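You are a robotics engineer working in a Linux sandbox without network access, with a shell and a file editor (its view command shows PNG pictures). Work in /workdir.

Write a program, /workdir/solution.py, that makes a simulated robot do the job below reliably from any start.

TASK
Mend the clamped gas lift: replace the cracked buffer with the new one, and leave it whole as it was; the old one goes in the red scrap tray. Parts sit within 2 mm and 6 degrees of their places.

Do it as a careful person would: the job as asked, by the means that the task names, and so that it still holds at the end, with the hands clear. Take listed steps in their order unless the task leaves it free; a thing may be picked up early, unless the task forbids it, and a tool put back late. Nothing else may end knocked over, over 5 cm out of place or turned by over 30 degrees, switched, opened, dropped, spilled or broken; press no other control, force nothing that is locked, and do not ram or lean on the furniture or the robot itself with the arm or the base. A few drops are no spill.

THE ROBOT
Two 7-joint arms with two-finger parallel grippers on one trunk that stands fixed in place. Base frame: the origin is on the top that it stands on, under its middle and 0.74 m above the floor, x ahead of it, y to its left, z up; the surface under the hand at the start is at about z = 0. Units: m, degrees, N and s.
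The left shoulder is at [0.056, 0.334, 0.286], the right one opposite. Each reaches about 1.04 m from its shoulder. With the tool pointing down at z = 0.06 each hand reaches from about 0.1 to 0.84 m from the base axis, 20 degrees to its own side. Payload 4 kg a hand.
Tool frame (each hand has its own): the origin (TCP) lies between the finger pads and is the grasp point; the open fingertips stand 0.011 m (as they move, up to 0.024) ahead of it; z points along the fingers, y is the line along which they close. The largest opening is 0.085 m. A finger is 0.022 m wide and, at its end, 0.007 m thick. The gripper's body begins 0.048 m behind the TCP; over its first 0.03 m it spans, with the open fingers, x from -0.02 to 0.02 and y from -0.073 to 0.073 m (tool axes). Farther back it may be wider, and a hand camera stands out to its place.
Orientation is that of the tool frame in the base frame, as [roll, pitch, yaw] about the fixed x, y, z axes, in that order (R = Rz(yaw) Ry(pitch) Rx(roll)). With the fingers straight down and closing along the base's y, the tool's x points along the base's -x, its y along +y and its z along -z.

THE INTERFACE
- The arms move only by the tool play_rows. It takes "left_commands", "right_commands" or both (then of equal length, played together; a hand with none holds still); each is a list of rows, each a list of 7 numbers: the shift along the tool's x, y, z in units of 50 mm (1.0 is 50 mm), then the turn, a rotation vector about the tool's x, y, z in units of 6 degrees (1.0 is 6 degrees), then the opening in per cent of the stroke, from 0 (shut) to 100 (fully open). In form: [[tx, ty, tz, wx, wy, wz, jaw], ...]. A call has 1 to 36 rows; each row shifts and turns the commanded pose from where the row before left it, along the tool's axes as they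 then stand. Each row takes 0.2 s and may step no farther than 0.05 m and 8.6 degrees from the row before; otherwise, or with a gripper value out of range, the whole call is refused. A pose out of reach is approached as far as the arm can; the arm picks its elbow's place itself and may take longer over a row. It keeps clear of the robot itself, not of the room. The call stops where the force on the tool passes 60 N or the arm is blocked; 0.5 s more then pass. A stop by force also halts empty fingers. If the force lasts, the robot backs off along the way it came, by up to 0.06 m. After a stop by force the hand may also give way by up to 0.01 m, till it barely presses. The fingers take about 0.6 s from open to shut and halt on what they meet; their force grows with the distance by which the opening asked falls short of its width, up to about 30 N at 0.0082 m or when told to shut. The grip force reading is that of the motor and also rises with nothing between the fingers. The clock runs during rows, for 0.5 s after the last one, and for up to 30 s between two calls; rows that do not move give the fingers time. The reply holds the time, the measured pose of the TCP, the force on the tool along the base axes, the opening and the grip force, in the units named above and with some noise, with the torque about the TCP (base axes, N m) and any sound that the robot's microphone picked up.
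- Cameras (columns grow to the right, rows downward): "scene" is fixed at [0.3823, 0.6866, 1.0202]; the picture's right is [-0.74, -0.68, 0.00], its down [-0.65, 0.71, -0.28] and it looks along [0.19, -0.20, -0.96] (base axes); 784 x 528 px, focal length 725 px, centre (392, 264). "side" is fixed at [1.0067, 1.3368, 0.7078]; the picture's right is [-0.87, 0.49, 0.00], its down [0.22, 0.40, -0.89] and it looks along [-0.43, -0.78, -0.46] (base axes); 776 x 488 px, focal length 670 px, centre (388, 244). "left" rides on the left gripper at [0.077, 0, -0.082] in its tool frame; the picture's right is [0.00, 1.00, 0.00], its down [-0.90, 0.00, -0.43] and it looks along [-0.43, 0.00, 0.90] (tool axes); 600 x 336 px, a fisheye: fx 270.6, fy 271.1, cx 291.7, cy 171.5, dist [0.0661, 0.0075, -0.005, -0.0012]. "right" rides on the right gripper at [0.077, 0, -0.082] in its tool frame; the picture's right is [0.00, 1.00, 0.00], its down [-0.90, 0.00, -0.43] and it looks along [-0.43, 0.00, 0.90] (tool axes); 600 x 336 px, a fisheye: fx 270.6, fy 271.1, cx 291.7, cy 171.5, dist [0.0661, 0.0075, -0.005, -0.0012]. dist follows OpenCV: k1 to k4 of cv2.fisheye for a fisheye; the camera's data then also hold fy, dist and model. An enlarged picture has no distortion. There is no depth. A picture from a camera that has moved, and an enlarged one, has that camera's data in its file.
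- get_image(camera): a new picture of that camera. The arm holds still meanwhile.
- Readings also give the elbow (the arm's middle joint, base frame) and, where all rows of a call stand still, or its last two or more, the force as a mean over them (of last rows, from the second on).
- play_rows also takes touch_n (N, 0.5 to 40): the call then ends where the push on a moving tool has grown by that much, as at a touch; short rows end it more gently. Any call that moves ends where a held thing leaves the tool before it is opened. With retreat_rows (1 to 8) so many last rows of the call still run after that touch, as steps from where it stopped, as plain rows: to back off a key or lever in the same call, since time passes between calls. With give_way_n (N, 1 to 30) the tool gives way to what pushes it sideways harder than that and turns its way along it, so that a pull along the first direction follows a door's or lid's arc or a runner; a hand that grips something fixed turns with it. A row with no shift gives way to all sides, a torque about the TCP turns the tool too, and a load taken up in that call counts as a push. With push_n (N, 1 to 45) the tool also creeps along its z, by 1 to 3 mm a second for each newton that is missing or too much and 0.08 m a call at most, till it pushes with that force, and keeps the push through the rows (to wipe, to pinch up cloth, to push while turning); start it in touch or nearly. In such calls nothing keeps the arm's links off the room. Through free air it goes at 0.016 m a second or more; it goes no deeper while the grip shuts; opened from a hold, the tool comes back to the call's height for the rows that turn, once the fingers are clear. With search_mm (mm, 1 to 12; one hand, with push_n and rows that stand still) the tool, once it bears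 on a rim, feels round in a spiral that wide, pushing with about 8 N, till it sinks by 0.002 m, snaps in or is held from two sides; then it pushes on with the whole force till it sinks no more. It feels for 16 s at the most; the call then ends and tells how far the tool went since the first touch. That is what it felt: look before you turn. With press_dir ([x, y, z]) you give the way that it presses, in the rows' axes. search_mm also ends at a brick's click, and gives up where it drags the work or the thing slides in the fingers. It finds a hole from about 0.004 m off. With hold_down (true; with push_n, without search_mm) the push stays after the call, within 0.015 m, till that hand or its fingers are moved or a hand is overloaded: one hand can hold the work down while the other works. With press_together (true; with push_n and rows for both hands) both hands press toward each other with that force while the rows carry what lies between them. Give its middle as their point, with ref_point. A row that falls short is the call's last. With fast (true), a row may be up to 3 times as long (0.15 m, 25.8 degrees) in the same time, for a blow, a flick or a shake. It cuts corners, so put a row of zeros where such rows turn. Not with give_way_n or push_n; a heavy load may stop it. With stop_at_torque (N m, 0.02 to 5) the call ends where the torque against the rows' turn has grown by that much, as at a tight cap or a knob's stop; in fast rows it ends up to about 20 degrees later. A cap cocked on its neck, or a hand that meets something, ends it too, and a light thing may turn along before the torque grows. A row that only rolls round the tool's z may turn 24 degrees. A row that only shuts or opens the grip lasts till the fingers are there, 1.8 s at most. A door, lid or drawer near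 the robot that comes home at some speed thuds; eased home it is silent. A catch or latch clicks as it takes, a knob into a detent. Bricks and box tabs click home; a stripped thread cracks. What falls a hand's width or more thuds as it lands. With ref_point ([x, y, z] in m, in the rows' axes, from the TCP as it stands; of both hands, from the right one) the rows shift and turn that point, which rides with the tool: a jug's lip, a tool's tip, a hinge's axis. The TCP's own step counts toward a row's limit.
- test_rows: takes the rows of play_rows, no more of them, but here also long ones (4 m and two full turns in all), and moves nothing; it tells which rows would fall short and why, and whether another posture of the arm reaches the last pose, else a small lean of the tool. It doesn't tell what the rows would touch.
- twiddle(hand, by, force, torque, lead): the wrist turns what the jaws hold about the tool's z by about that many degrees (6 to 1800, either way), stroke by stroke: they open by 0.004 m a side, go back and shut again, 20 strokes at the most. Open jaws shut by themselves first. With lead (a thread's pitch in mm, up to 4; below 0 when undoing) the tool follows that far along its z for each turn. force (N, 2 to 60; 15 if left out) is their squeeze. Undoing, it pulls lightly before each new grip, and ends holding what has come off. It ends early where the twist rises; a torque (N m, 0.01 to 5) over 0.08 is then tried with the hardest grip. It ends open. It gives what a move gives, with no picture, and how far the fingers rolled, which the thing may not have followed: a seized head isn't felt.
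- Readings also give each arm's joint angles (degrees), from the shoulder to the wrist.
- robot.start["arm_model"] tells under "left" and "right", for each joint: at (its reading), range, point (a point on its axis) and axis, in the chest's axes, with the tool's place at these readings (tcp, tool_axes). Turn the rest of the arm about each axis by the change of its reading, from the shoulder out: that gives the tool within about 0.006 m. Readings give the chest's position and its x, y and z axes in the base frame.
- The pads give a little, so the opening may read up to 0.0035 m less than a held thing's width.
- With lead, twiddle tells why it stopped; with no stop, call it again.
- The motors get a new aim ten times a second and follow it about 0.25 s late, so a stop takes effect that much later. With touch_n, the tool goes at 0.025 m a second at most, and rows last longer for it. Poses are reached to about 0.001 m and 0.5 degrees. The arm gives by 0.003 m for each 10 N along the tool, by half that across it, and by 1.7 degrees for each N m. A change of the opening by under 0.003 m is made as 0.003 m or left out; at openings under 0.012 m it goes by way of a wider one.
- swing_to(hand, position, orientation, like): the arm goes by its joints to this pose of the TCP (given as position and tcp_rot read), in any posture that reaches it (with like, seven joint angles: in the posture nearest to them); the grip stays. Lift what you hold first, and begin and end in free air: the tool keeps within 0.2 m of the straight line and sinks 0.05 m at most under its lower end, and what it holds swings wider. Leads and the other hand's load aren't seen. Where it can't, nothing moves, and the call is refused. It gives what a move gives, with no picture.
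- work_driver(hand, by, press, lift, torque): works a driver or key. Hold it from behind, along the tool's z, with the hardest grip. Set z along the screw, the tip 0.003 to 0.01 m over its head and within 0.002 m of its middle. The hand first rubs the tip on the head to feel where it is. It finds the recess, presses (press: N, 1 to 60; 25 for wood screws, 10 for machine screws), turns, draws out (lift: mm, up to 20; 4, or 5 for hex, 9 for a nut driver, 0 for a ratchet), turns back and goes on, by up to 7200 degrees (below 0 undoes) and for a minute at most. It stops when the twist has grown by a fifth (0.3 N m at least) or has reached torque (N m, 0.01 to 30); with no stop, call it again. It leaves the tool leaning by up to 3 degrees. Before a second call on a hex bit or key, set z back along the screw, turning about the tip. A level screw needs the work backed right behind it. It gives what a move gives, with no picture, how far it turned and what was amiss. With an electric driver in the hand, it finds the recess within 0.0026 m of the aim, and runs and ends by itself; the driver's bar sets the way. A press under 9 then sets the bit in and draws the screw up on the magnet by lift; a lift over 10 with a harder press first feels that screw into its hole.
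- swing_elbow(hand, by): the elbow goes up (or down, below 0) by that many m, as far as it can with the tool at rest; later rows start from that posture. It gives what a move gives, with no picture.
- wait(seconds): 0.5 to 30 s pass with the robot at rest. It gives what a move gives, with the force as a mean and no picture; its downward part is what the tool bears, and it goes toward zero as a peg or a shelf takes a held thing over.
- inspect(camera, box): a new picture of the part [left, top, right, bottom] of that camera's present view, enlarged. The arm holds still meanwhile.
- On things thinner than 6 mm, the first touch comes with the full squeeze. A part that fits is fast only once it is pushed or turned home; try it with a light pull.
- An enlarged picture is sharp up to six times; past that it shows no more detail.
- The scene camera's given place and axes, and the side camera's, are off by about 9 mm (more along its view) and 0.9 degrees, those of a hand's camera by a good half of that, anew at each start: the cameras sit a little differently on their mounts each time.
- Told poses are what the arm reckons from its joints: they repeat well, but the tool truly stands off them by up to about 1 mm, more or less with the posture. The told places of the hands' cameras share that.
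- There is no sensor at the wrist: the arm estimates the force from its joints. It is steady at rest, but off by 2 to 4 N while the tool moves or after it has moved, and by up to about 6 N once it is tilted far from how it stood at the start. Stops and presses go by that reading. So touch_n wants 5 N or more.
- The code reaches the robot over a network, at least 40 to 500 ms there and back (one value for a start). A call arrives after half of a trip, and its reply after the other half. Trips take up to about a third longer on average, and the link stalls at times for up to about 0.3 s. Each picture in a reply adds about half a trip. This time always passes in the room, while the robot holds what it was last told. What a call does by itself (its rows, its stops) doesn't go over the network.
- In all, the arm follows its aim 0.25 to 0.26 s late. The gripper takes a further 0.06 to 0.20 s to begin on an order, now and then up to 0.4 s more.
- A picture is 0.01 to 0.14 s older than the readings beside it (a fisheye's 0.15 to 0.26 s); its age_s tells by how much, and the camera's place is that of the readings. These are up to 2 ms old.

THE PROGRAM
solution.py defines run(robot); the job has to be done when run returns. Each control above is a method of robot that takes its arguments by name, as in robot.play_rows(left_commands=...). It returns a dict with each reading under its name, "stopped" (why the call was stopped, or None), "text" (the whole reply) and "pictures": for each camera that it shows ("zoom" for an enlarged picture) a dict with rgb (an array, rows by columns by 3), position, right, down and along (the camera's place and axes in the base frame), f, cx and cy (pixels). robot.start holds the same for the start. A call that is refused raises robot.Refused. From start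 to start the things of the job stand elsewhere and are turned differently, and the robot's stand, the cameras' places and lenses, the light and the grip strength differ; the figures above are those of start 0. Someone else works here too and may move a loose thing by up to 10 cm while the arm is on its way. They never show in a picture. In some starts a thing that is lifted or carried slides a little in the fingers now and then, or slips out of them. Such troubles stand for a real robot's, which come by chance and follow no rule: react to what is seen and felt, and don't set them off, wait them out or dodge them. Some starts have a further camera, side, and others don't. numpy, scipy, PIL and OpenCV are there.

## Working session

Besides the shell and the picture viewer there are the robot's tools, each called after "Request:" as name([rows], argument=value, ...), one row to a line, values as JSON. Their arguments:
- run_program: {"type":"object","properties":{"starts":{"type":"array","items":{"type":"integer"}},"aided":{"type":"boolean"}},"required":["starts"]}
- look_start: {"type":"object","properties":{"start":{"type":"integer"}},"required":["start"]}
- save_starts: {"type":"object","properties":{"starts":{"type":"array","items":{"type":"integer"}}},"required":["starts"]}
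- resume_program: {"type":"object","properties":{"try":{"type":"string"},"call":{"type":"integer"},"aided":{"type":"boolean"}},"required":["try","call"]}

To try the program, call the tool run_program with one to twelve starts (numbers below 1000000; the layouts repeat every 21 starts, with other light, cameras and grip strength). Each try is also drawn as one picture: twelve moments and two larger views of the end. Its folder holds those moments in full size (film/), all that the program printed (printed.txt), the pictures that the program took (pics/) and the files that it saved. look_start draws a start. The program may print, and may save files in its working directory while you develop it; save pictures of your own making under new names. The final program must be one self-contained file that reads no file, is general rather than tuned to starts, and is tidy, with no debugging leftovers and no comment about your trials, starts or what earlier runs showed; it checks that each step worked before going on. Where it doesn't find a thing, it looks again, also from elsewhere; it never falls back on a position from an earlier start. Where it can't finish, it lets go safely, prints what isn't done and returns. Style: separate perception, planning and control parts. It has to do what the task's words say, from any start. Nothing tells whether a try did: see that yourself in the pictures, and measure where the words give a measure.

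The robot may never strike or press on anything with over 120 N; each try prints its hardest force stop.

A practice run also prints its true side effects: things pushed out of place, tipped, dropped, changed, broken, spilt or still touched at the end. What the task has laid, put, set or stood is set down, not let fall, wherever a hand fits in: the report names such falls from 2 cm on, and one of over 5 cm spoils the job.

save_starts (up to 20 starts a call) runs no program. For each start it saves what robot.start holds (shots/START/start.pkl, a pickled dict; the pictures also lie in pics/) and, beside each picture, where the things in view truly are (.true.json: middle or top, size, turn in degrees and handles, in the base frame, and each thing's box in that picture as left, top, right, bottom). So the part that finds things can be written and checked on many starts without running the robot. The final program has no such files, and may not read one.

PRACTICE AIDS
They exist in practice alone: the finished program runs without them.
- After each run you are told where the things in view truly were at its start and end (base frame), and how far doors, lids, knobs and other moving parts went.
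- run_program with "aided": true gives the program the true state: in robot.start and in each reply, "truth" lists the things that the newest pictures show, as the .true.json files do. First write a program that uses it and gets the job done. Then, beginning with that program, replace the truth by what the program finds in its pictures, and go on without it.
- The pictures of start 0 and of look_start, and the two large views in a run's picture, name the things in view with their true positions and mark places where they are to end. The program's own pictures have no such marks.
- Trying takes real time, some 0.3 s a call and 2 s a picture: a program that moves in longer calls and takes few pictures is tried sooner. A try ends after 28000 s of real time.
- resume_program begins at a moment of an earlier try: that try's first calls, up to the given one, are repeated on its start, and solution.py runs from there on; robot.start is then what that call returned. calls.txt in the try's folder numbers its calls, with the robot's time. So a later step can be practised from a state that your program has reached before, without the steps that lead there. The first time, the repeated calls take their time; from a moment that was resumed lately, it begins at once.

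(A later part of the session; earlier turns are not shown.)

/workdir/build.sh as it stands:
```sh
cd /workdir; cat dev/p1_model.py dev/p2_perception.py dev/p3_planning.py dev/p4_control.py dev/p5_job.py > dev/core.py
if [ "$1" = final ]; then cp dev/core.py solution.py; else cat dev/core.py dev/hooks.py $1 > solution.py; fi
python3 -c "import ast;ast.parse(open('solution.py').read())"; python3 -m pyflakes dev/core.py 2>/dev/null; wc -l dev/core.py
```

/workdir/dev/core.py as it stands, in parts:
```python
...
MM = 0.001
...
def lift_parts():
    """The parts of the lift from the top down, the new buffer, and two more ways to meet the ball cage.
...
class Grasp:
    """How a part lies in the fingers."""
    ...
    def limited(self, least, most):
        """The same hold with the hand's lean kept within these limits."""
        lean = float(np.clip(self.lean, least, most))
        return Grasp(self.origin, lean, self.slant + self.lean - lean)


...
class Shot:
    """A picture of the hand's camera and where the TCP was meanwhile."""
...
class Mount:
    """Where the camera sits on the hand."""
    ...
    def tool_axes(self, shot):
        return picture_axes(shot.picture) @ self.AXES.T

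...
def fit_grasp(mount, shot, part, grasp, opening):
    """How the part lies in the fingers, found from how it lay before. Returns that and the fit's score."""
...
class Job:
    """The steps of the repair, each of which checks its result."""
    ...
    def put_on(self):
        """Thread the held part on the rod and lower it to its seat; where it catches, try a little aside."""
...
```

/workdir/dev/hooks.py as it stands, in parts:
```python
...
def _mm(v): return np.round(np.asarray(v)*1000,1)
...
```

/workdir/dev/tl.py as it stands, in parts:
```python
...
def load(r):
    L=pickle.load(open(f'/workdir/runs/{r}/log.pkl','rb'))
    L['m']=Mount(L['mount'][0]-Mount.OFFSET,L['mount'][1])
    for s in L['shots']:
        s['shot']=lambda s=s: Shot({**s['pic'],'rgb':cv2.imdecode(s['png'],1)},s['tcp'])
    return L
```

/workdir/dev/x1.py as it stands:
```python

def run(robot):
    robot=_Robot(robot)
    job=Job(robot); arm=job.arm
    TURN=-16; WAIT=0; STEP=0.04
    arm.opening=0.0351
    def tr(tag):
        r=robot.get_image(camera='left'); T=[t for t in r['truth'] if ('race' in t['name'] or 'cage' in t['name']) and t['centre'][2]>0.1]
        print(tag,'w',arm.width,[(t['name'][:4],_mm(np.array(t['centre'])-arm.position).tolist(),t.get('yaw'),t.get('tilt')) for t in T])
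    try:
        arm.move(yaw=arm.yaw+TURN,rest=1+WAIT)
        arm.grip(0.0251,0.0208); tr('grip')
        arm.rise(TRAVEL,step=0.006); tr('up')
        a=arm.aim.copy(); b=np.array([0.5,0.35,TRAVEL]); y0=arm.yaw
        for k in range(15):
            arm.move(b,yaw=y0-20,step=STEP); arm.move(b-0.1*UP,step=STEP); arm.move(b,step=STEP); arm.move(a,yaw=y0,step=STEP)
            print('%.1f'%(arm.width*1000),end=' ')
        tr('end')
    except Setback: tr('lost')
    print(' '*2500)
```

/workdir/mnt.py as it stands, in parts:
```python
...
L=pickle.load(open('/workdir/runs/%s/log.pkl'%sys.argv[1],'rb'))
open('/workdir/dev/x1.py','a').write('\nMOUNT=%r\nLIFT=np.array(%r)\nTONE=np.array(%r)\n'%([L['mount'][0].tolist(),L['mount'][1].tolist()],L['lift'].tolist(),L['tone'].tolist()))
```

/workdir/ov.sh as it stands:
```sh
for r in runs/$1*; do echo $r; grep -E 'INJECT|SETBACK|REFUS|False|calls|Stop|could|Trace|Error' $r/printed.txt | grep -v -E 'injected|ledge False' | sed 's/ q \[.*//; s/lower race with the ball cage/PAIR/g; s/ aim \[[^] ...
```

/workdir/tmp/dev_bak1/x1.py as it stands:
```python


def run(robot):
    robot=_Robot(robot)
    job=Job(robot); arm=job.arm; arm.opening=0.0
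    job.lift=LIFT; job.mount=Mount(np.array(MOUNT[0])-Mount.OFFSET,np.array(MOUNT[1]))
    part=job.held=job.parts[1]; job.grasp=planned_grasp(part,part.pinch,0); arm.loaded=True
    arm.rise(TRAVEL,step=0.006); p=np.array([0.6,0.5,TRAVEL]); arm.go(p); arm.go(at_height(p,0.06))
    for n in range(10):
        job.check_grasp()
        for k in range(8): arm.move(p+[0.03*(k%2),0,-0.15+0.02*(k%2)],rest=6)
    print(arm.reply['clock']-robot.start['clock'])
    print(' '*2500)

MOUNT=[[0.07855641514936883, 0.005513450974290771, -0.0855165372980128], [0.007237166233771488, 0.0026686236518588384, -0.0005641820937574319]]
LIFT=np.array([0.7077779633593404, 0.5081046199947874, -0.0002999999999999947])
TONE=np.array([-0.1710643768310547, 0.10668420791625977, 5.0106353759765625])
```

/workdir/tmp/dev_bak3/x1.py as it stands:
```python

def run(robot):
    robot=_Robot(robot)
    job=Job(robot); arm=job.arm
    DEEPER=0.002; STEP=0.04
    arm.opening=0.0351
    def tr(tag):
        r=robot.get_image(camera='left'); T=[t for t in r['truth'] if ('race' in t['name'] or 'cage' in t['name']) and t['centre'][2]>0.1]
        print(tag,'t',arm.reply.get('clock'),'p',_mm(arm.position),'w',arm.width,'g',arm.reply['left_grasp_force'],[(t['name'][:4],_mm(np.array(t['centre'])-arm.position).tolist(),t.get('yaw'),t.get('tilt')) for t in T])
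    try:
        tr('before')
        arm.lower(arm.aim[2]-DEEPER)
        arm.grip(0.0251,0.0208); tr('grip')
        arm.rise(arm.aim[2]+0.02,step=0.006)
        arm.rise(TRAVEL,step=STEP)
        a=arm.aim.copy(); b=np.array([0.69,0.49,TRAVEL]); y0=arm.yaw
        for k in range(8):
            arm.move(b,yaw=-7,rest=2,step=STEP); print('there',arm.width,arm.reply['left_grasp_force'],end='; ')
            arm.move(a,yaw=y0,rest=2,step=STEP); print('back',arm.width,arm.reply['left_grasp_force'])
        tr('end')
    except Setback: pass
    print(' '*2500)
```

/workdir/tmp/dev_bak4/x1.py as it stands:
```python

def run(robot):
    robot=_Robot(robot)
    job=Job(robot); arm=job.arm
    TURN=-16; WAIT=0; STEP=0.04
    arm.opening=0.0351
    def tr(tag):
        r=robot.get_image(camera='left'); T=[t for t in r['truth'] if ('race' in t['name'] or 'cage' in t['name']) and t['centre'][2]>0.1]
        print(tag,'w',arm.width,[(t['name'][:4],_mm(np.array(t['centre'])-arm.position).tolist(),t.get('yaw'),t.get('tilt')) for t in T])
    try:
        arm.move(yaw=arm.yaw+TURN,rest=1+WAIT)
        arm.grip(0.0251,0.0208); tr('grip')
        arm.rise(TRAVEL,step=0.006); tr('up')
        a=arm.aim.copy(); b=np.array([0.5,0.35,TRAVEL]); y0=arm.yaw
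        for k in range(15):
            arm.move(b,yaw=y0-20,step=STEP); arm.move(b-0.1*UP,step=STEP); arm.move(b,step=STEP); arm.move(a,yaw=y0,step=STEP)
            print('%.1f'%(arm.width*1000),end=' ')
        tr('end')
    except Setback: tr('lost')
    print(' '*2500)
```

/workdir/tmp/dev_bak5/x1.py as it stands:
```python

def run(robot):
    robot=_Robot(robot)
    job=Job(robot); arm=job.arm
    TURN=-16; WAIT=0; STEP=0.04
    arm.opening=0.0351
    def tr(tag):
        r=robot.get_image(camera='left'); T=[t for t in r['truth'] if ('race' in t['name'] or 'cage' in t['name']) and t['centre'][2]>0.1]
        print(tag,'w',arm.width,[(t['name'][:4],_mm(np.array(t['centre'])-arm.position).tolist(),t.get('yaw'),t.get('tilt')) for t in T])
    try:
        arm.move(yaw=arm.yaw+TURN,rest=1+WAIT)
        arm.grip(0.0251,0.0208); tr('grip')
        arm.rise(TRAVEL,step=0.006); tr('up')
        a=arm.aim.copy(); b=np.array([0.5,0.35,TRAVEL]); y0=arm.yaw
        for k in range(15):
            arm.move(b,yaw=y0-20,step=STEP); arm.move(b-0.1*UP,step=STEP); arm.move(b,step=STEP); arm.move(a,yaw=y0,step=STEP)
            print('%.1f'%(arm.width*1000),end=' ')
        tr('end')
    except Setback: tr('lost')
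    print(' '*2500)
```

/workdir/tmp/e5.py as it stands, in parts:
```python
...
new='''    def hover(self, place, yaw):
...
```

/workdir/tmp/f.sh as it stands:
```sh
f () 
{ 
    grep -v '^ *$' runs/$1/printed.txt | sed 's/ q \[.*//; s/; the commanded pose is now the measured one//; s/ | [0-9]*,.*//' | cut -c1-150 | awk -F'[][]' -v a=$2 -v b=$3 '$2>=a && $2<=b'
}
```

View /workdir/tmp/a.png

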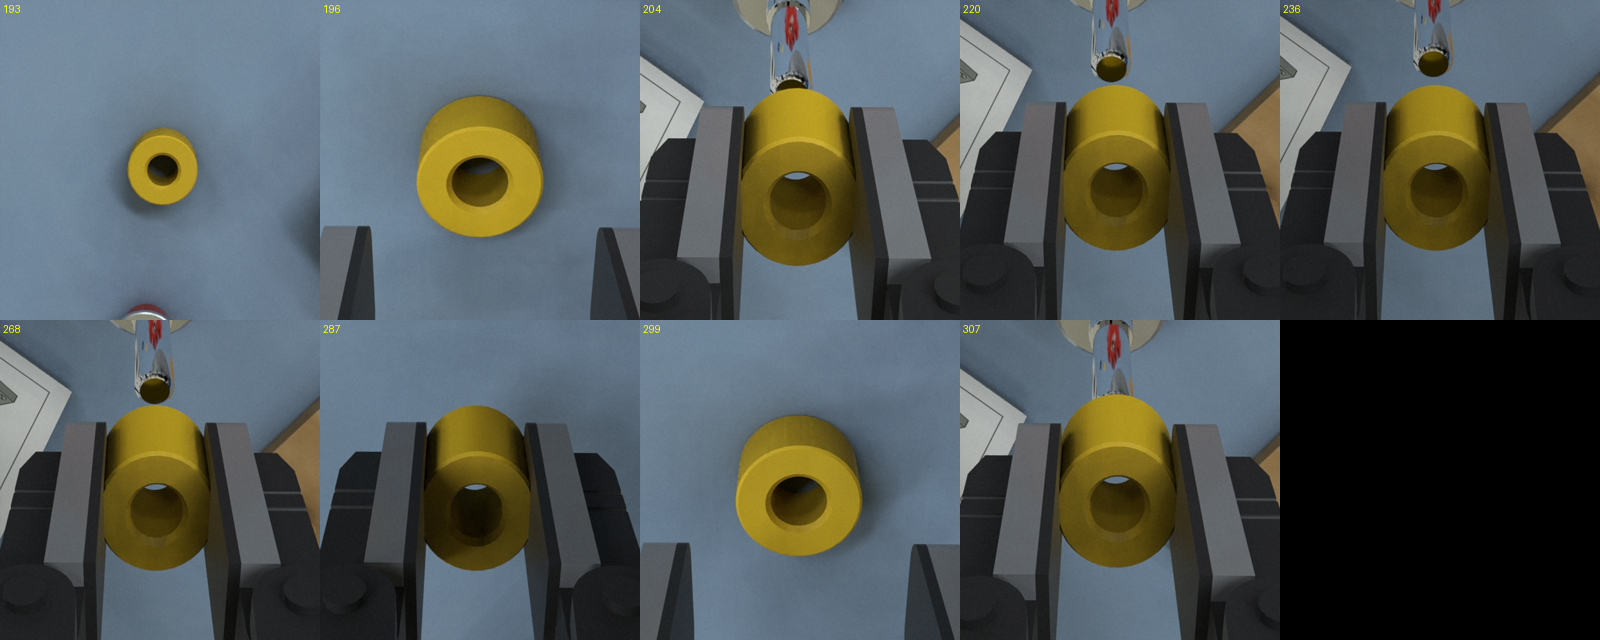

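```bash
cd /workdir; cat runs/064_start147/pics/204_zoom.json; cat dev/tl.py; cat > dev/t30.py <<'EOF'
import sys,json,pickle,cv2,numpy as np
sys.path.insert(0,'/workdir/dev')
from core import *
np.set_printoptions(suppress=True,precision=1)
def pic(run,n):
    d=json.load(open(f'/workdir/runs/{run}/pics/{n}_zoom.json')); d['rgb']=cv2.imread(f'/workdir/runs/{run}/pics/{n}_zoom.png')[...,::-1].copy(); return d
run,ref=sys.argv[1],sys.argv[2]
L=pickle.load(open(f'/workdir/runs/{ref}/log.pkl','rb'))
mount=Mount(L['mount'][0]-Mount.OFFSET,L['mount'][1])
part=lift_parts()[7]
g=Grasp(np.array([-0.2,0,28.6])*MM,0.0)
ims=[]
for n in sys.argv[4:]:
    p=pic(run,n); s=Shot(p,np.zeros(3))
    ax=mount.tool_axes(s); print(n,'true lean',np.degrees(np.arccos(-ax[2,2])).round(1), 'tcp',(np.array(p['position'])-ax@Mount.OFFSET)*1000)
    g2,sc=fit_grasp(mount,s,part,g,float(sys.argv[3])*MM); print('   ',g2.origin*1000,round(g2.lean,1),round(sc,2))
    g=g2.limited(-2,40)
EOF
python3 dev/t30.py 064_start147 065_start147 18 204 220 236 252 268; python3 dev/t30.py 064_start147 065_start147 18 307;  python3 dev/t30.py 064_start137 065_start137 18.8 202 212 222 229 239
```

```text
{"position": [0.6302, 0.5169, 0.2887], "right": [0.1158, 0.9932, 0.0043], "down": [0.8976, -0.1065, 0.4278], "along": [0.4253, -0.0457, -0.9039], "f": 1520.9, "cx": 249.9, "cy": 31.4, "age_s": 0.2}import pickle,sys,glob; sys.path.insert(0,'/workdir/dev')
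from core import *
np.set_printoptions(suppress=True,linewidth=200,precision=3)
def load(r):
    L=pickle.load(open(f'/workdir/runs/{r}/log.pkl','rb'))
    L['m']=Mount(L['mount'][0]-Mount.OFFSET,L['mount'][1])
    for s in L['shots']:
        s['shot']=lambda s=s: Shot({**s['pic'],'rgb':cv2.imdecode(s['png'],1)},s['tcp'])
    return L
204 true lean nan tcp [706.5 508.4 207. ]
    [ 0.3 -0.  24.6] -1.2 0.51
220 true lean 2.3 tcp [710.  508.1 206.4]
    [ 0.3 -0.  24.6] -0.9 0.52
236 true lean 2.3 tcp [710.4 507.8 207.7]
    [ 0.4 -0.  24.6] -0.6 0.51
252 true lean 1.9 tcp [709.8 507.6 206.5]
    [ 0.3 -0.  24.6] -0.6 0.51
268 true lean 2.2 tcp [709.5 507.5 207. ]
    [ 0.3 -0.  24.6] -0.6 0.52
307 true lean nan tcp [706.3 508.4 206.6]
    [-0.1 -0.  28.6] -0.7 0.49
202 true lean nan tcp [710.3 508.3 206.8]
    [-0.1  0.  28.6] -0.7 0.51
212 true lean 0.9 tcp [710.7 507.5 206.6]
    [-1.8 -0.  28.6] 0.8 0.27
222 true lean 0.6 tcp [710.1 507.7 206.8]
    [-1.8 -0.  28.6] 0.8 0.26
229 true lean 0.3 tcp [711.3 507.9 207.4]
    [-1.8  0.  28.6] 0.8 0.28
239 true lean 0.4 tcp [710.8 508.1 207.4]
    [-1.8  0.  28.6] 0.8 0.27/workdir/dev/t30.py:15: RuntimeWarning: invalid value encountered in arccos
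  ax=mount.tool_axes(s); print(n,'true lean',np.degrees(np.arccos(-ax[2,2])).round(1), 'tcp',(np.array(p['position'])-ax@Mount.OFFSET)*1000)
/workdir/dev/t30.py:15: RuntimeWarning: invalid value encountered in arccos
  ax=mount.tool_axes(s); print(n,'true lean',np.degrees(np.arccos(-ax[2,2])).round(1), 'tcp',(np.array(p['position'])-ax@Mount.OFFSET)*1000)
/workdir/dev/t30.py:15: RuntimeWarning: invalid value encountered in arccos
  ax=mount.tool_axes(s); print(n,'true lean',np.degrees(np.arccos(-ax[2,2])).round(1), 'tcp',(np.array(p['position'])-ax@Mount.OFFSET)*1000)
```

```bash
cd /workdir; python3 - <<'EOF'
from PIL import Image, ImageDraw
names=[('064_start137',n) for n in ('194','202','212','222','229','239','254','266','274')]
ims=[]
for r,n in names:
    im=Image.open(f'runs/{r}/pics/{n}_zoom.png').convert('RGB').resize((320,320)); ImageDraw.Draw(im).text((3,3),n,fill='yellow'); ims.append(im)
W=Image.new('RGB',(320*5,640))
for i,im in enumerate(ims): W.paste(im,(i%5*320,i//5*320))
W.save('tmp/a.png')
EOF
sed -n 160,250p runs/064_start137/calls.txt | awk '{printf "%s:%.1f%s ", $1,$2-l,substr($4,1,1); l=$2}'
```

```text
160:248.6g 161:0.2i 162:2.9p 163:1.7p 164:0.1i 165:0.9p 166:2.2p 167:2.1p 168:1.4p 169:1.5p 170:3.2p 171:0.1i 172:1.7p 173:0.8p 174:1.4p 175:1.5p 176:1.8p 177:1.8p 178:2.3p 179:1.2p 180:0.1i 181:1.7p 182:1.0p 183:1.4p 184:1.5p 185:1.8p 186:1.8p 187:2.5p 188:1.2p 189:0.1i 190:1.7p 191:1.0p 192:1.4p 193:1.5p 194:1.4p 195:1.2p 196:0.0i 197:1.8p 198:0.9p 199:1.4p 200:1.6p 201:1.8p 202:1.7p 203:2.6p 204:1.2p 205:0.0i 206:1.8p 207:1.0p 208:1.3p 209:0.8p 210:1.2p 211:1.5p 212:1.8p 213:1.8p 214:2.5p 215:2.4p 216:0.1g 217:1.3p 218:1.7p 219:0.1i 220:1.7p 221:2.0p 222:1.8p 223:1.3p 224:2.1p 225:2.2p 226:0.1g 227:0.1i 228:2.1p 229:2.0p 230:0.0i 231:1.7p 232:2.1p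 233:2.1p 234:1.4p 235:2.1p 236:2.4p 237:0.0i 238:1.7p 239:0.8p 240:1.4p 241:1.5p 242:1.8p 243:1.8p 244:2.4p 245:1.1p 246:0.1i 247:0.9p 248:0.8p 249:1.4p 250:1.6p 
```

View /workdir/tmp/a.png

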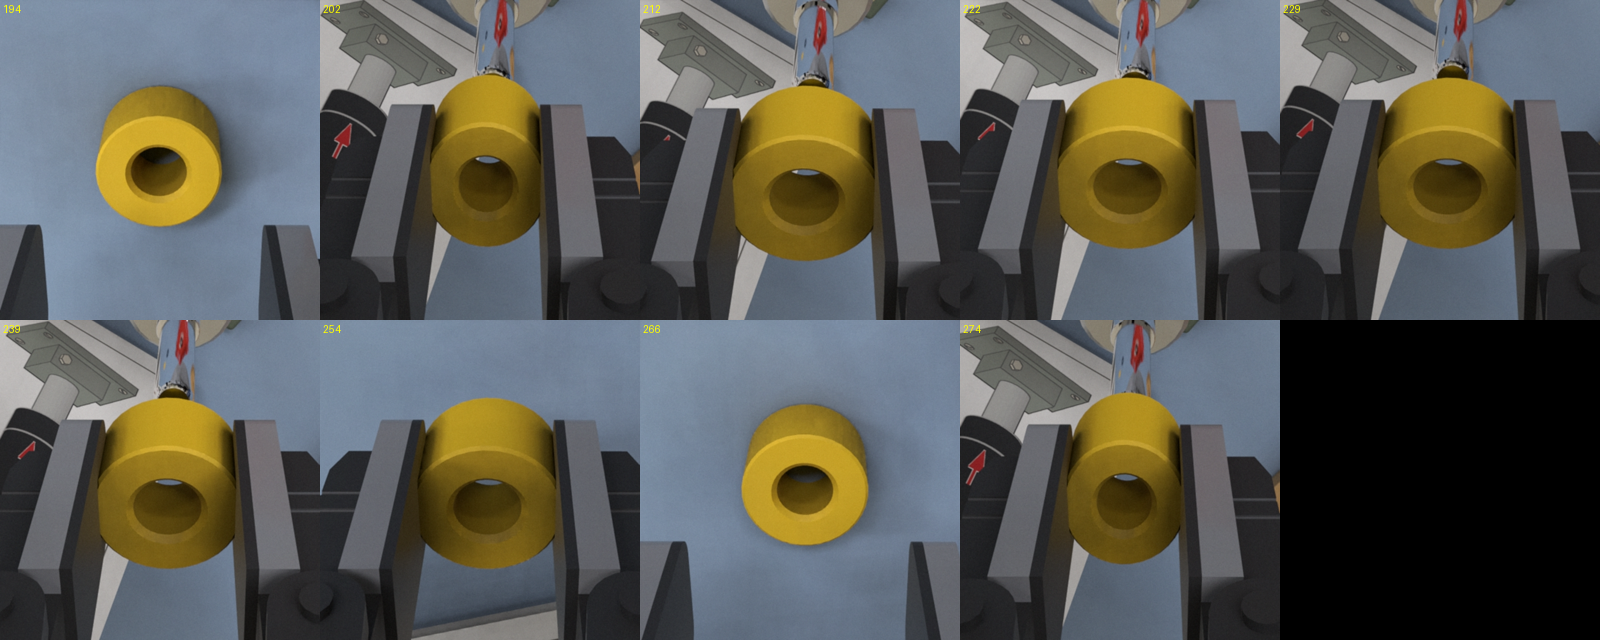

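```bash
cd /workdir; for r in runs/06[125]_* runs/060_* runs/059_*; do awk -v r=$r '/grip /{p=$3" "$4} /ledge False/{print r, p, $0}' $r/printed.txt; done | cut -c1-150; python3 - <<'EOF'
import glob,re
import numpy as np
v=[]
for f in sorted(glob.glob('/workdir/runs/06[0125]_*/printed.txt')):
    L=open(f).read().split('\n')
    for i,l in enumerate(L):
        if 'grip new buffer' in l:
            s=' | '.join(re.sub(r'^\[\d+\]\s*','',x) for x in L[i:i+5] if 'grasp' in x or 'seated' in x or 'grip' in x)
            s=re.sub(r'ask.*?settle','',s); s=re.sub(r' F \[.*','',s)
            print(f.split('/')[3][:3],f.split('/')[3][9:],s[16:].replace('grasp ',''))
EOF
```

```text
runs/061_start112 new buffer [161]   ledge False 0.2 F [-4.6, -1.6, 7.6] settle 
runs/061_start117 new buffer [159]   ledge False 0.4 F [-3.0, -0.7, 6.7] settle 
runs/061_start119 new buffer [247]   ledge False 1.0 F [-3.2, -0.1, 9.1] settle 
runs/061_start121 new buffer [161]   ledge False -0.4 F [-2.1, -0.4, 8.4] settle 
runs/061_start123 new buffer [163]   ledge False -0.2 F [-4.2, -0.5, 6.9] settle 
runs/062_start133 new buffer [172]   ledge False -0.5 F [-2.2, -0.9, 8.3] settle 
runs/065_start153 new buffer [181]   ledge False -0.4 F [-3.6, -2.0, 6.6] settle 
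runs/065_start156 new buffer [182]   ledge False -0.2 F [-0.8, -0.8, 7.4] settle 
runs/060_start100 new buffer [161]   ledge False -0.1 F [-3.6, -0.6, 7.6] settle 
runs/060_start102 new buffer [161]   ledge False -0.4 F [-1.2, 0.8, 5.9] settle 
runs/060_start106 new buffer [162]   ledge False -0.2 F [-2.0, -0.8, 4.0] settle 
runs/060_start107 new buffer [163]   ledge False -0.1 F [-3.4, -1.1, 6.5] settle 
runs/060_start109 new buffer [166]   ledge False -0.3 F [-3.7, -0.4, 5.9] settle 
runs/060_start112 new buffer [161]   ledge False -0.2 F [-3.6, -2.7, 8.8] settle 
060 100 w 18.3   | [-0.1  0.  27.9] -> [ 0.6 -0.  27.9] lean 0.0->0.0 score 0.47 w 18.3 | [ 0.6 -0.  27.9] -> [ 0.3 -0.  27.9] lean 0.0->-0.3 score 0.46 w 22.5
060 101 w 18.9   | [-0.   0.  27.8] -> [ 0.2  0.  27.8] lean 0.0->0.0 score 0.55 w 18.9 | seated dz [-0.1  0.4  0.1]
060 102 w 18.3   | [ 0.1  0.  28.3] -> [ 0.3  0.  28.3] lean 0.0->0.0 score 0.59 w 18.3 | [ 0.3  0.  28.3] -> [ 0.2  0.  28.3] lean 0.0->0.3 score 0.59 w 24.0
060 103 w 20.1   | [ 0.4  0.  28. ] -> [ 0.9  0.  28. ] lean 0.0->0.0 score 0.59 w 20.1 | seated dz [-0.4  0.3  0.2]
060 105 w 18.0   | [ 0.2 -0.  28.6] -> [ 0.3  0.  28.6] lean 0.0->-0.3 score 0.56 w 18.0 | seated dz [0.1 0.6 0.1]
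060 106 w 18.1   | [ 0.3  0.  28.2] -> [ 0.6 -0.  28.2] lean 0.0->-0.7 score 0.49 w 18.1 | [ 0.6 -0.  28.2] -> [ 0.5 -0.  28.2] lean -0.7->-0.7 score 0.41 w 21.8
060 107 w 19.6   | [ 0.3 -0.  28. ] -> [ 0.8  0.  28. ] lean 0.0->0.3 score 0.61 w 19.6 | [ 0.8  0.  28. ] -> [ 0.6  0.  28. ] lean 0.3->0.3 score 0.55 w 24.0
060 108 w 18.8   | [-0.1 -0.  27.8] -> [-0.3 -0.  27.8] lean 0.0->-0.3 score 0.56 w 18.8 | seated dz [-0.  -0.   0.1]
060 109 w 20.1   | [ 0.3 -0.  27.8] -> [ 0.9 -0.  27.8] lean 0.0->-0.3 score 0.53 w 20.1 | [ 0.9 -0.  27.8] -> [ 0.8 -0.  27.8] lean -0.3->-0.3 score 0.57 w 24.0
060 110 w 18.9   | [ 0.2  0.  27.7] -> [-0.6 -0.  29.3] lean 0.0->0.0 score 0.54 w 18.9 | seated dz [ 0.4 -0.  -1. ]
060 111 w 18.2   | [-0.5  0.  27.4] -> [-0.4 -0.  27.4] lean 0.0->-0.4 score 0.47 w 18.2 | seated dz [-0.6  0.5  0.3]
060 112 w 18.9   | [-0.3 -0.  27.2] -> [ 0.5  0.  27.2] lean 0.0->0.0 score 0.57 w 18.9 | [ 0.5  0.  27.2] -> [ 0.2  0.  27.2] lean 0.0->-0.3 score 0.56 w 23.2
061 112 w 18.9   | [ 0.2  0.  28. ] -> [ 0.8  0.  28. ] lean 0.0->0.3 score 0.57 w 18.9 | [ 0.8  0.  28. ] -> [ 0.6  0.  28. ] lean 0.3->0.3 score 0.55 w 23.2
061 113 w 18.5   | [ 0.4  0.  27.9] -> [ 0.2  0.  27.9] lean 0.0->-0.7 score 0.46 w 18.5 | seated dz [0.1 0.3 0. ]
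061 114 w 18.5   | [ 0.3 -0.  28. ] -> [ 1.  0. 28.] lean 0.0->0.0 score 0.55 w 18.5 | seated dz [-0.2  0.3  0.2]
061 115 w 19.6   | [-0.6  0.  27.7] -> [-0.4  0.  27.7] lean 0.0->-0.7 score 0.58 w 19.6 | seated dz [0.1 0.2 0.1]
061 117 w 18.7   | [-0.3 -0.  27.7] -> [ 0.1  0.  27.7] lean 0.0->0.0 score 0.53 w 18.7 | [ 0.1  0.  27.7] -> [ 0.1  0.  27.7] lean 0.0->0.0 score 0.47 w 22.3
061 118 w 19.6   | [-0.  -0.  27.5] -> [ 0.4  0.  27.5] lean 0.0->-0.4 score 0.56 w 19.6 | seated dz [-0.7  0.   0.3]
061 119 w 19.0   | [-0.2 -0.  27.7] -> [ 0.6  0.  27.7] lean 0.0->0.0 score 0.52 w 19.0 | [ 0.6  0.  27.7] -> [ 0.6  0.  27.7] lean 0.0->0.3 score 0.53 w 23.1
061 120 w 20.0   | [-0.2  0.  27.8] -> [-0.1  0.  27.8] lean 0.0->-0.4 score 0.56 w 20.0 | seated dz [-0.2  0.4  0.3]
061 121 w 18.5   | [-0.2  0.  27.7] -> [ 0.1 -0.  27.7] lean 0.0->-0.3 score 0.47 w 18.5 | [ 0.1 -0.  27.7] -> [-0.  -0.  27.7] lean -0.3->-0.3 score 0.47 w 22.5
061 122 w 17.9  
061 122 w 19.1   | [ 5.2  0.  29.9] -> [ 5.7  0.  29.8] lean 12.0->11.3 score 0.53 w 18.9 | seated dz [-0.5 -0.1 -0. ]
061 123 w 19.1   | [ 4.8  0.  29.1] -> [ 5.1 -0.  29.1] lean 12.0->12.0 score 0.50 w 19.1 | [ 5.1 -0.  29.1] -> [ 4.8 -0.  29.1] lean 12.0->12.0 score 0.50 w 23.2
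062 116 w 18.7   | [-0.2  0.  28.1] -> [-0.3  0.  28.1] lean 0.0->-0.3 score 0.57 w 18.7 | seated dz [0.1 0.3 0.2]
062 124 w 19.7   | [ 0.3  0.  28.5] -> [-0.1  0.  28.5] lean 0.0->-0.4 score 0.61 w 19.7 | seated dz [-0.1 -0.2 -0. ]
062 126 w 17.2   | [-0.  -0.  28.3] -> [ 0.6  0.  28.3] lean 0.0->-0.4 score 0.47 w 17.2 | [ 0.6  0.  28.3] -> [ 0.9  0.  25.3] lean -0.4->-0.6 score 0.47 w 22.1
062 127 w 18.0   | [ 0.1 -0.  27.9] -> [ 0.3  0.  27.9] lean 0.0->-0.3 score 0.50 w 18.0 | seated dz [-0.4  0.3  0.8]
062 128 w 20.0   | [ 0.   0.  27.8] -> [-0.1  0.  27.8] lean 0.0->-0.4 score 0.62 w 20.0 | seated dz [ 0.4 -0.3  0. ]
062 129 w 18.4   | [-1.  -0.  28.1] -> [-0.5 -0.  28.1] lean 0.0->-0.7 score 0.57 w 18.4 | seated dz [-0.2  0.4  0.2]
062 130 w 19.6   | [-0.4 -0.  27.9] -> [-0.3  0.  27.9] lean 0.0->-0.3 score 0.57 w 19.6 | seated dz [ 0.  -0.3  0.1]
062 131 w 19.6   | [ 0.   0.  28.3] -> [-0.2 -0.  28.3] lean 0.0->-1.1 score 0.50 w 19.6 | seated dz [ 0.3  0.2 -0.1]
062 132 w 19.2   | [ 0.1 -0.  27.3] -> [ 0.3 -0.  27.3] lean 0.0->-0.4 score 0.51 w 19.2 | seated dz [-0.3  0.3  0.4]
062 133 w 18.2   | [-0.7 -0.  28.1] -> [-0.2 -0.  28.1] lean 0.0->0.0 score 0.58 w 18.2 | [-0.2 -0.  28.1] -> [-0.3 -0.  28.1] lean 0.0->0.0 score 0.56 w 23.2
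062 134 w 18.0   | [ 0.  -0.  27.8] -> [ 0.3  0.  27.8] lean 0.0->0.0 score 0.51 w 18.0 | seated dz [0.4 0.4 0.2]
062 135 w 19.6   | [ 0.2  0.  28. ] -> [ 0.2 -0.  28. ] lean 0.0->0.0 score 0.55 w 19.6 | seated dz [-0.1  0.1  0.3]
065 137 w 18.8   | [ 0.3  0.  28. ] -> [ 0.3  0.  28. ] lean 0.0->-0.4 score 0.57 w 18.8 | seated dz [-0.2  0.6  0.3]
065 147 w 18.0   | [-0.2 -0.  28.6] -> [ 0.  -0.  28.6] lean 0.0->-0.7 score 0.50 w 18.0 | seated dz [-0.2 -0.2  0.3]
065 149 w 19.6   | [ 0.4 -0.  27.9] -> [ 0.6  0.  27.9] lean 0.0->-0.4 score 0.59 w 19.6 | seated dz [-0.   0.2  0. ]
065 150 w 18.4   | [-0.2  0.  28. ] -> [-0.1  0.  28. ] lean 0.0->-0.3 score 0.56 w 18.4 | seated dz [ 0.  -0.2  0.3]
065 151 w 18.7   | [ 0.2  0.  28. ] -> [ 0.4 -0.  28. ] lean 0.0->0.0 score 0.56 w 18.7 | seated dz [-0.  -0.3 -0.1]
065 152 w 19.6   | [-0.5 -0.  28.5] -> [-0.7 -0.  28.5] lean 0.0->-0.3 score 0.57 w 19.6 | seated dz [ 0.1 -0.1 -0.2]
065 153 w 20.1   | [ 0.4  0.  27.8] -> [ 1.1  0.  27.8] lean 0.0->0.0 score 0.49 w 20.1 | [ 1.1  0.  27.8] -> [ 1.   0.  27.8] lean 0.0->0.0 score 0.53 w 24.1
065 154 w 19.2   | [ 0.4  0.  28.3] -> [ 0.7 -0.  28.3] lean 0.0->0.0 score 0.56 w 19.2 | seated dz [-0.   0.2  0.2]
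065 155 w 18.1   | [ 0.   0.  28.5] -> [-0.1  0.  28.5] lean 0.0->-1.1 score 0.47 w 18.1 | seated dz [-0.2  0.1  0. ]
065 156 w 19.6   | [-0.1 -0.  28.2] -> [ 0.3  0.  28.2] lean 0.0->0.0 score 0.53 w 19.6 | [ 0.3  0.  28.2] -> [ 0.2  0.  28.2] lean 0.0->0.0 score 0.50 w 24.0
065 157 w 19.2   | [-0.5  0.  28.1] -> [-0.1  0.  28.1] lean 0.0->-0.7 score 0.62 w 19.2 | seated dz [-0.1  0.2  0.6]
065 158 w 20.3   | [ 0.1  0.  27.5] -> [-0.   0.  27.5] lean 0.0->0.0 score 0.62 w 20.3 | seated dz [ 0.2 -0.4  0.3]
```

```bash
cd /workdir; . tmp/f.sh; f 065_start155 255 305; grep -h ' seat ' runs/06[125]*/printed.txt | grep -E 'washer' | sed 's/.*washer//' | tr '\n' ' ' | sed 's/ok //g' | cut -c1-1500
```

```text
[256]   seat sleeve ok [0.3 0.9] 0.41;
[259]   seen copper washer [515.1 477.2  19.4] -> [516.3 476.7  19.4] [0.45, 0.7] [0.66, -0.65, -0.69] | yaw -29 lean 15 room 12
[262]   seen copper washer [516.3 476.7  19.4] -> [515.5 477.9  19.4] [0.27, 0.68] [0.67, -0.69, -0.64] | yaw -20 lean 0 room 12
[265] grip copper washer w 25.9 ask 23.2 g 17.6 z 38.1 settle 
[266]    ! play_rows stopped in row 4 (left hand): the held thing left the tool p [516.1 477.9  58. ] F [-0.7, 2.4, -3.4] w 0.0233
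[266] SETBACK in move : it left the fingers p [516.1 477.9  58. ] aim [516.1 477.9  58. ] w 0.0233
[266] RECOVER copper washer
[271]   seen copper washer [516.1 477.9   0.1] -> [516.8 477.8  19.4] [0.45, 0.69] [0.65, -0.65, -0.58] | yaw -20 lean 0 room 12
[274]   seen copper washer [516.8 477.8  19.4] -> [516.1 479.   19.4] [0.26, 0.7] [0.67, -0.69, -0.6] | yaw -27 lean 0 room 12
[277] grip copper washer w 25.9 ask 23.2 g 18.4 z 38.3 settle 
[281]   grasp [ 0.5  0.  18.9] -> [ 1.2  0.  18.1] lean 0.0->0.0 score 0.59 w 25.9
[287]   ledge True -3.2 F [0.0, 1.2, -0.4] settle [-0.   0.2  0.5]/4
[288]   seated dz [-0.  -0.1  0.3] F [-1.4, 1.2, 2.8]
[292]   seat copper washer False [1.7 0.7] 0.55;
[292] SETBACK in put_on : the copper washer isn't on its seat p [659.1 495.  206.7] aim [659.4 495.5 207. ] w 0.0851
[292] RECOVER copper washer
[294]   seat copper washer ok [0.8 0.7] 0.60;
[297]   seen cap [568.4 322.6   0.1] -> [567.5 322.9   0.1] [0.69] [0.98, -0.19, -0.87] | yaw -27 lean 0 room 12
[300]   seen cap [567.5 322.9   0.1] -> [567.  324.    0.1] [0.62] [0.93, -0.18, -0.77] | yaw -23 lean 0 room 12
[303] grip cap w 17.8 ask 0.0 g 32.3 z 28.2 settle 
 [-0.1  0.2] 0.65;  [ 0.1 -0.2] 0.66;  [0.6 0.7] 0.66;  [0. 0.] 0.64;  [-0.1  0.7] 0.65;  [0.2 0.2] 0.65;  [0.5 0.6] 0.63;  [ 0.2 -0.3] 0.63;  [0.3 0.2] 0.65;  [ 0.3 -0. ] 0.66;  [0.6 0.2] 0.64;  [0.7 0.8] 0.62;  [0.7 0.3] 0.66;  [-0.2  0.3] 0.63;  [0.8 0.7] 0.65;  [0.6 0.2] 0.63;  [0.5 0.1] 0.64;  [ 0.1 -0. ] 0.62;  [ 0.  -0.3] 0.65;  [0.2 0. ] 0.66;  [0.1 0.8] 0.63;  [-0.2 -0.1] 0.65;  [0.7 0.6] 0.61;  [0.4 0.1] 0.63;  [-0.2  0.6] 0.65;  [0.2 0.7] 0.64;  [1.1 0.2] 0.63;  [ 0.5 -0.2] 0.62;  [ 1.2 -0.1] 0.59;  [-0.1 -0.3] 0.66;  False [1.7 0.7] 0.55;  isn't on its seat p [659.1 495.  206.7] aim [659.4 495.5 207. ] w 0.0851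 q [  -9   48   16   52  -12   81 -151]  [0.8 0.7] 0.60;  [0.3 0.5] 0.64;  [0.6 0.7] 0.64;  [0.  0.8] 0.66; 
```

```bash
cd /workdir; grep -H ' seat ' runs/0[456]*/printed.txt | grep -E 'False' | sed 's/runs.//; s/.printed.txt//' | cut -c1-120 | tail -50
```

```text
049_start15:[246]   seat lower race False [-1.6 -0.2] 0.27
055_start4:[196]   seat lower race with the ball cage False [0.8 1.8] 0.13
055_start4:[198]   seat lower race with the ball cage False [0.6 1.8] 0.13
059_start1:[200]   seat lower race with the  False [-2.1 -0.3] 0.38;
061_start113:[164]   seat new buffer False [1.8 0. ] 0.58;
063_start1:[280]   seat lower race False [-2.7 -0.5] 0.26;
063_start6:[203]   seat lower race with the  False [-0.6 -0.7] 0.17;
063_start9:[60]   seat copper washer False [-1.5  0.1] 0.16;
065_start155:[292]   seat copper washer False [1.7 0.7] 0.55;
```

```bash
cd /workdir; cat dev/x2.py; python3 tmp/slips.py 56 | tail -40; sh ov.sh 063 150 30 | grep -E 'runs|INJECT|Stop'
```

```text
# ---- injected drops (development only)
import zlib as _z
_travel=Job.travel
_D={'plan':None,'count':{}}
def _inj(j,place,yaw,lean,opening=None):
    if _D['plan'] is None:
        _D['rng']=rng=np.random.default_rng(_z.crc32(j.robot.start['pictures']['left']['rgb'].tobytes()))
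        _D['plan']={'lower race with the ball cage':rng.integers(2),'copper washer':rng.integers(4),'upper race':rng.integers(3)}
        _log('PLAN',_D['plan'])
    arm=j.arm
    if j.held is not None and flat_distance(place,arm.aim)>0.06:
        n=j.held.name; k=_D['count'].get(n,0); _D['count'][n]=k+1
        if _D['plan'].get(n)==k:
            z=j.travel_height(); arm.rise(z)
            f=_D['rng'].uniform(0.2,0.85); a=arm.aim.copy(); b=within_reach(at_height(place,z),yaw,lean)
            keep=arm.opening; arm.load_width=None
            arm.move(a+(b-a)*max(f-0.2,0.01))
            arm.move(a+(b-a)*f,opening=j.held.width+0.008,step=0.012)
            arm.move(opening=keep,rest=3)
            r=j.robot.get_image(camera='scene')
            _log('INJECT',n,_mm(arm.position),[(t['name'][:9],_mm(t['centre']).astype(int).tolist(),t.get('tilt')) for t in r.get('truth',[]) if any(w in t['name'] for w in (('race','cage') if 'race' in n else ('washer',)))])
            raise Dropped('injected')
    return _travel(j,place,yaw,lean,opening)
Job.travel=_inj
060_start111 LOST he ball cage off gripz 152.2 w 25.0 call +1 [707.9 508.5 191.1]
061_start115    slid sleeve fetch call +4 [-3.   0.   1.9] 15.0 14.7 0.51 49.6
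061_start116    slid sleeve off call +2 [0.8 0.  1.6] 15.0 14.6 0.25 49.1
061_start116    slid sleeve off call +3 [1.2 0.  1.7] 15.0 15.0 0.25 49.1
061_start116    slid sleeve off call +4 [-1.7  0.   0.5] 15.0 13.1 0.27 49.1
061_start116    slid sleeve off call +5 [-1.6  0.  -0.3] 15.0 13.1 0.27 49.1
061_start116    slid sleeve off call +6 [-1.9  0.   1.7] 15.0 12.7 0.27 49.1
061_start116    slid sleeve off call +7 [-20.4   0.   12. ] 15.0 0.5 0.33 49.1
061_start116    slid sleeve off call +8 [-23.2   0.   11.7] 15.0 -1.0 0.33 49.1
061_start118 LOST he ball cage off gripz 152.3 w 24.8 call +1 [707.  508.8 180.1]
061_start119 LOST he ball cage off gripz 153.9 w 24.8 call +2 [629.9 597.  207.6]
061_start122 LOST new buffer fetch gripz 28.7 w 17.9 call +3 [662.  542.  205.6]
062_start116    slid cap off call +9 [-3.7 -0.   5.1] 12.0 12.0 0.56 17.5
062_start124    slid upper race fetch call +4 [-2.1  0.   2.6] 0.0 0.0 0.41 24.4
062_start126    slid cap off call +9 [-3.3  0.   6.9] 12.0 15.4 0.57 17.7
062_start126    slid new buffer fetch call +14 [ 0.3  0.  -3. ] -0.4 -0.6 0.47 22.1
062_start127    slid cap off call +9 [-3.3 -0.   5. ] 12.0 11.7 0.56 17.5
062_start128    slid opper washer fetch call +4 [-0.2  0.  -2.9] 0.0 0.0 0.63 25.5
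062_start129    slid cap off call +9 [-3.2  0.   5.3] 12.0 13.8 0.54 17.6
062_start132    slid cap off call +9 [-1.6 -0.   2. ] 12.0 11.6 0.56 17.7
065_start137    slid cap off call +9 [-1.6 -0.   2.2] 12.0 11.3 0.55 17.6
065_start147    slid cap off call +9 [-1.3 -0.   2.2] 12.0 11.2 0.57 17.6
065_start149    slid cap off call +9 [-2.   0.   2.5] 12.0 11.3 0.56 17.6
065_start151    slid sleeve off call +4 [ 4.5  0.  15.5] 15.0 15.6 0.55 49.7
065_start155    slid cap off call +9 [-3.5  0.   5.7] 12.0 11.6 0.54 17.8
065_start155    slid sleeve fetch call +4 [1.6 0.  3.5] 15.0 15.0 0.48 48.5
065_start155 LOST opper washer fetch gripz 38.1 w 25.9 call +1 [516.1 477.9  58. ]
065_start156    slid cap off call +9 [-1.5  0.   2.1] 12.0 11.6 0.58 17.6
065_start157    slid cap off call +9 [-2.6  0.   5. ] 12.0 14.7 0.55 17.6
Counter({('opper washer', 'fetch'): 94, ('he ball cage', 'off'): 49, ('cap', 'off'): 48, ('opper washer', 'off'): 48, ('sleeve', 'off'): 48, ('new buffer', 'fetch'): 48, ('upper race', 'off'): 47, ('acked buffer', 'off'): 47, ('he ball cage', 'fetch'): 46, ('upper race', 'fetch'): 46, ('sleeve', 'fetch'): 46, ('cap', 'fetch'): 46})
runs/063_start1
[56] INJECT copper washer [650.6 467.4 207.4] [('copper wa', [652, 567, 1], 180)]
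[88] INJECT upper race [614.3 533.2 206.5] []
[101] INJECT PAIR [575.6 344.2 207.3] []
runs/063_start17
[199] INJECT PAIR [504.9 355.7 206.2] []
Stopped: the cage without its race wasn't found. Not done: fit the lower race and the cage; fit the upper race; fit the sleeve; fit the copper washer;
runs/063_start2
[201] INJECT PAIR [512.5 359.2 207.4] [('r', [463, 325, 2], 0), ('cage', [463, 325, 6], 0), ('r', [595, 412, 16], 0)]
[323] INJECT copper washer [594. 483. 207.] [('copper wa', [640, 431, 1], 180)]
runs/063_start3
[106] INJECT PAIR [667.6 578.4 206.6] [('r', [676, 565, 2], 0), ('cage', [676, 565, 6], 0), ('r', [586, 430, 16], 0)]
[147] INJECT copper washer [509.1 383.7 206.8] [('copper wa', [525, 414, 1], 0)]
[312] INJECT upper race [614.6 447.9 207.2] [('r', [603, 559, 2], 0)]
runs/063_start4
[108] INJECT PAIR [613.9 410.3 207.1] [('r', [615, 409, 2], 180), ('cage', [627, 424, 4], 11), ('r', [568, 377, 16], 0)]
Stopped: cage without its race: the arm was stopped on its way. Not done: fit the lower race and the cage; fit the upper race; fit the sleeve; fit the
runs/063_start5
[105] INJECT PAIR [553.5 386.1 206.9] [('r', [600, 452, 15], 111), ('cage', [590, 404, 7], 180), ('r', [569, 539, 16], 0)]
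[148] INJECT copper washer [541.8 440.7 207.8] [('copper wa', [535, 454, 1], 0)]
Stopped: lower race: the fingers didn't close on the lower race. Not done: fit the lower race and the cage; fit the upper race; fit the sleeve; fit th
runs/063_start6
[198] INJECT PAIR [682.6 512.9 206.7] [('r', [650, 525, 2], 0), ('cage', [629, 549, 3], 180), ('r', [604, 406, 16], 0)]
[390] INJECT upper race [655.3 456.1 206.2] [('r', [708, 509, 133], 1), ('cage', [708, 509, 137], 179), ('r', [646, 450, 2], 0)]
[458] INJECT copper washer [602.5 434.  207.1] [('copper wa', [556, 404, 1], 0)]
runs/063_start7
[107] INJECT PAIR [677.4 561.4 206.9] [('r', [686, 547, 6], 24), ('cage', [645, 569, 3], 0), ('r', [609, 405, 16], 0)]
Stopped: upper race: the upper race isn't where it was. Not done: fit the upper race; fit the sleeve; fit the copper washer; fit the cap; press the ca
runs/063_start8
[56] INJECT copper washer [669.4 454.2 206.2] [('copper wa', [659, 475, 6], 159)]
[181] INJECT PAIR [528.1 371.6 207.4] [('r', [477, 331, 2], 0), ('cage', [477, 331, 6], 0), ('r', [559, 332, 16], 7)]
Stopped: copper washer: the copper washer isn't where it was. Not done: fit the copper washer; fit the cap; press the cap home; check the scrap tray.
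runs/063_start9
[57] INJECT copper washer [697.2 533.4 206.9] [('copper wa', [670, 392, 1], 0)]
[108] INJECT PAIR [602.6 524.3 206.9] [('r', [618, 522, 2], 0), ('cage', [618, 524, 6], 0), ('r', [600, 412, 16], 0)]
[279] INJECT upper race [629.4 439.6 206.4] [('r', [708, 508, 133], 0), ('cage', [708, 509, 137], 0), ('r', [675, 462, 7], 154)]
Stopped: the hand can't get at the upper race. Not done: fit the upper race; fit the sleeve; fit the copper washer; fit the cap; press the cap home; c
```

```bash
cd /workdir; python3 - <<'EOF'
import pickle
L=pickle.load(open('runs/065_start147/log.pkl','rb'))
open('dev/x1.py','w').write(f'''
def _run(robot):
    j=Job(robot)
    j.mount=Mount(np.array({L['mount'][0].tolist()})-Mount.OFFSET,np.array({L['mount'][1].tolist()})); j.lift=np.array({L['lift'].tolist()})
    for p in j.parts: p.on_rod=False
    j.held=j.new_buffer; j.grasp=Grasp(np.array([-0.2,0,28.6])*MM,0.0); j.arm.opening=0.0; j.arm.load_width=j.held.width
    r=robot.get_image(camera='left'); print([(t['name'],_mm(t['centre']),t.get('tilt')) for t in r['truth'] if 'new' in t['name']],_mm(j.arm.position),r['left_tcp_rot'])
    try: j.put_on()
    except Failure as e: print(e)
''')
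EOF
sh build.sh dev/x1.py
```

```text
1591 dev/core.py
```

Request:
resume_program(try="064_start147", call=169, aided=true)

```text
start 147: the program crashed; ended at 297 s after 2 calls; force stops 0; side effects: gl stop is still touched; picture: runs/066_start147/film.png
truly, at the start (base frame, m): new buffer middle [0.555, 0.419, 0.008], turned 96.0 degrees; outer sleeve middle [0.708, 0.508, 0.094], turned -135.0 degrees; copper washer middle [0.708, 0.508, 0.153], turned -135.0 degrees; retaining cap middle [0.708, 0.508, 0.163], turned -135.0 degrees; scrap tray top [0.606, 0.536, 0.004], turned -151.0 degrees; red scrap tray middle [0.606, 0.536, 0.013], turned -151.0 degrees
truly, at the end (base frame, m): new buffer middle [0.707, 0.509, 0.189], turned 152.0 degrees; bearing race middle [0.424, 0.291, 0.117], turned -159.0 degrees; ball cage middle [0.424, 0.291, 0.121], turned -159.0 degrees; bearing race middle [0.616, 0.398, 0.016], turned -143.0 degrees; outer sleeve middle [0.424, 0.29, 0.058], turned -157.0 degrees; copper washer middle [0.606, 0.537, 0.02], turned 171.0 degrees; retaining cap middle [0.616, 0.398, 0.007], turned -129.0 degrees; cracked buffer middle [0.606, 0.537, 0.012], turned 171.0 degrees; scrap tray top [0.606, 0.536, 0.004], turned -151.0 degrees; red scrap tray middle [0.606, 0.536, 0.013], turned -151.0 degrees; leaflet middle [0.712, 0.251, 0.133], turned -137.0 degrees
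                                                                                                                                                                                                                                                                                                                                                                                                                                                                                                                                                                                                                                                                                                                                                                                                                                                                                                                                                                                                                                                                                                                                                                                                                                                                                                                                                                                                                                                                                                                                                                                                                                                                                                                                                                                                                
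Traceback (most recent call last):
  File "solution.py", line 1661, in run
    try: _run(_Robot(robot))
         ~~~~^^^^^^^^^^^^^^^
  File "solution.py", line 1673, in _run
    r=robot.get_image(camera='left'); print([(t['name'],_mm(t['centre']),t.get('tilt')) for t in r['truth'] if 'new' in t['name']],_mm(j.arm.position),r['left_tcp_rot'])
                                                                                                                                                       ~^^^^^^^^^^^^^^^^
KeyError: 'left_tcp_rot'
```

```bash
cd /workdir; sed -i "s/,r\['left_tcp_rot'\])/,j.arm.reply['left_tcp_rot'])/" dev/x1.py; sh build.sh dev/x1.py
```

```text
1591 dev/core.py
```

Request:
resume_program(try="064_start147", call=169, aided=true)

```text
start 147: the program ran to its end; ended at 315 s after 15 calls; force stops 0; side effects: none; picture: runs/067_start147/film.png
truly, at the start (base frame, m): new buffer middle [0.555, 0.419, 0.008], turned 96.0 degrees; outer sleeve middle [0.708, 0.508, 0.094], turned -135.0 degrees; copper washer middle [0.708, 0.508, 0.153], turned -135.0 degrees; retaining cap middle [0.708, 0.508, 0.163], turned -135.0 degrees; scrap tray top [0.606, 0.536, 0.004], turned -151.0 degrees; red scrap tray middle [0.606, 0.536, 0.013], turned -151.0 degrees
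truly, at the end (base frame, m): new buffer middle [0.708, 0.508, 0.123], turned 152.0 degrees; bearing race middle [0.424, 0.291, 0.117], turned -159.0 degrees; ball cage middle [0.424, 0.291, 0.121], turned -159.0 degrees; bearing race middle [0.616, 0.398, 0.016], turned -143.0 degrees; outer sleeve middle [0.424, 0.29, 0.058], turned -157.0 degrees; copper washer middle [0.606, 0.537, 0.02], turned 171.0 degrees; retaining cap middle [0.616, 0.398, 0.007], turned -129.0 degrees; cracked buffer middle [0.606, 0.537, 0.012], turned 171.0 degrees; scrap tray top [0.606, 0.536, 0.004], turned -151.0 degrees; red scrap tray middle [0.606, 0.536, 0.013], turned -151.0 degrees; leaflet middle [0.712, 0.251, 0.133], turned -137.0 degrees
```

```bash
cd /workdir; grep -v '^ *$' runs/067_start147/printed.txt | cut -c1-200
```

```text
[('new buffer', array([708., 509., 186.]), 0)] [708.1 508.8 207. ] [179.7, -0.2, 173.2]
[3]   grasp [-0.2  0.  28.6] -> [-0.3 -0.  28.6] lean 0.0->-0.8 score 0.48 w 18.0
[7]   ledge True -4.9 F [1.2, 0.5, 0.6] settle [0.4 0.3 0.3]/2
[10]   seated dz [ 0.4  0.2 -0.3] F [0.6, 1.3, 2.2]
[14]   seat new buffer ok [0.3 0.3] 0.57;
calls 14 pics 2 cpu 1 real 23
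```

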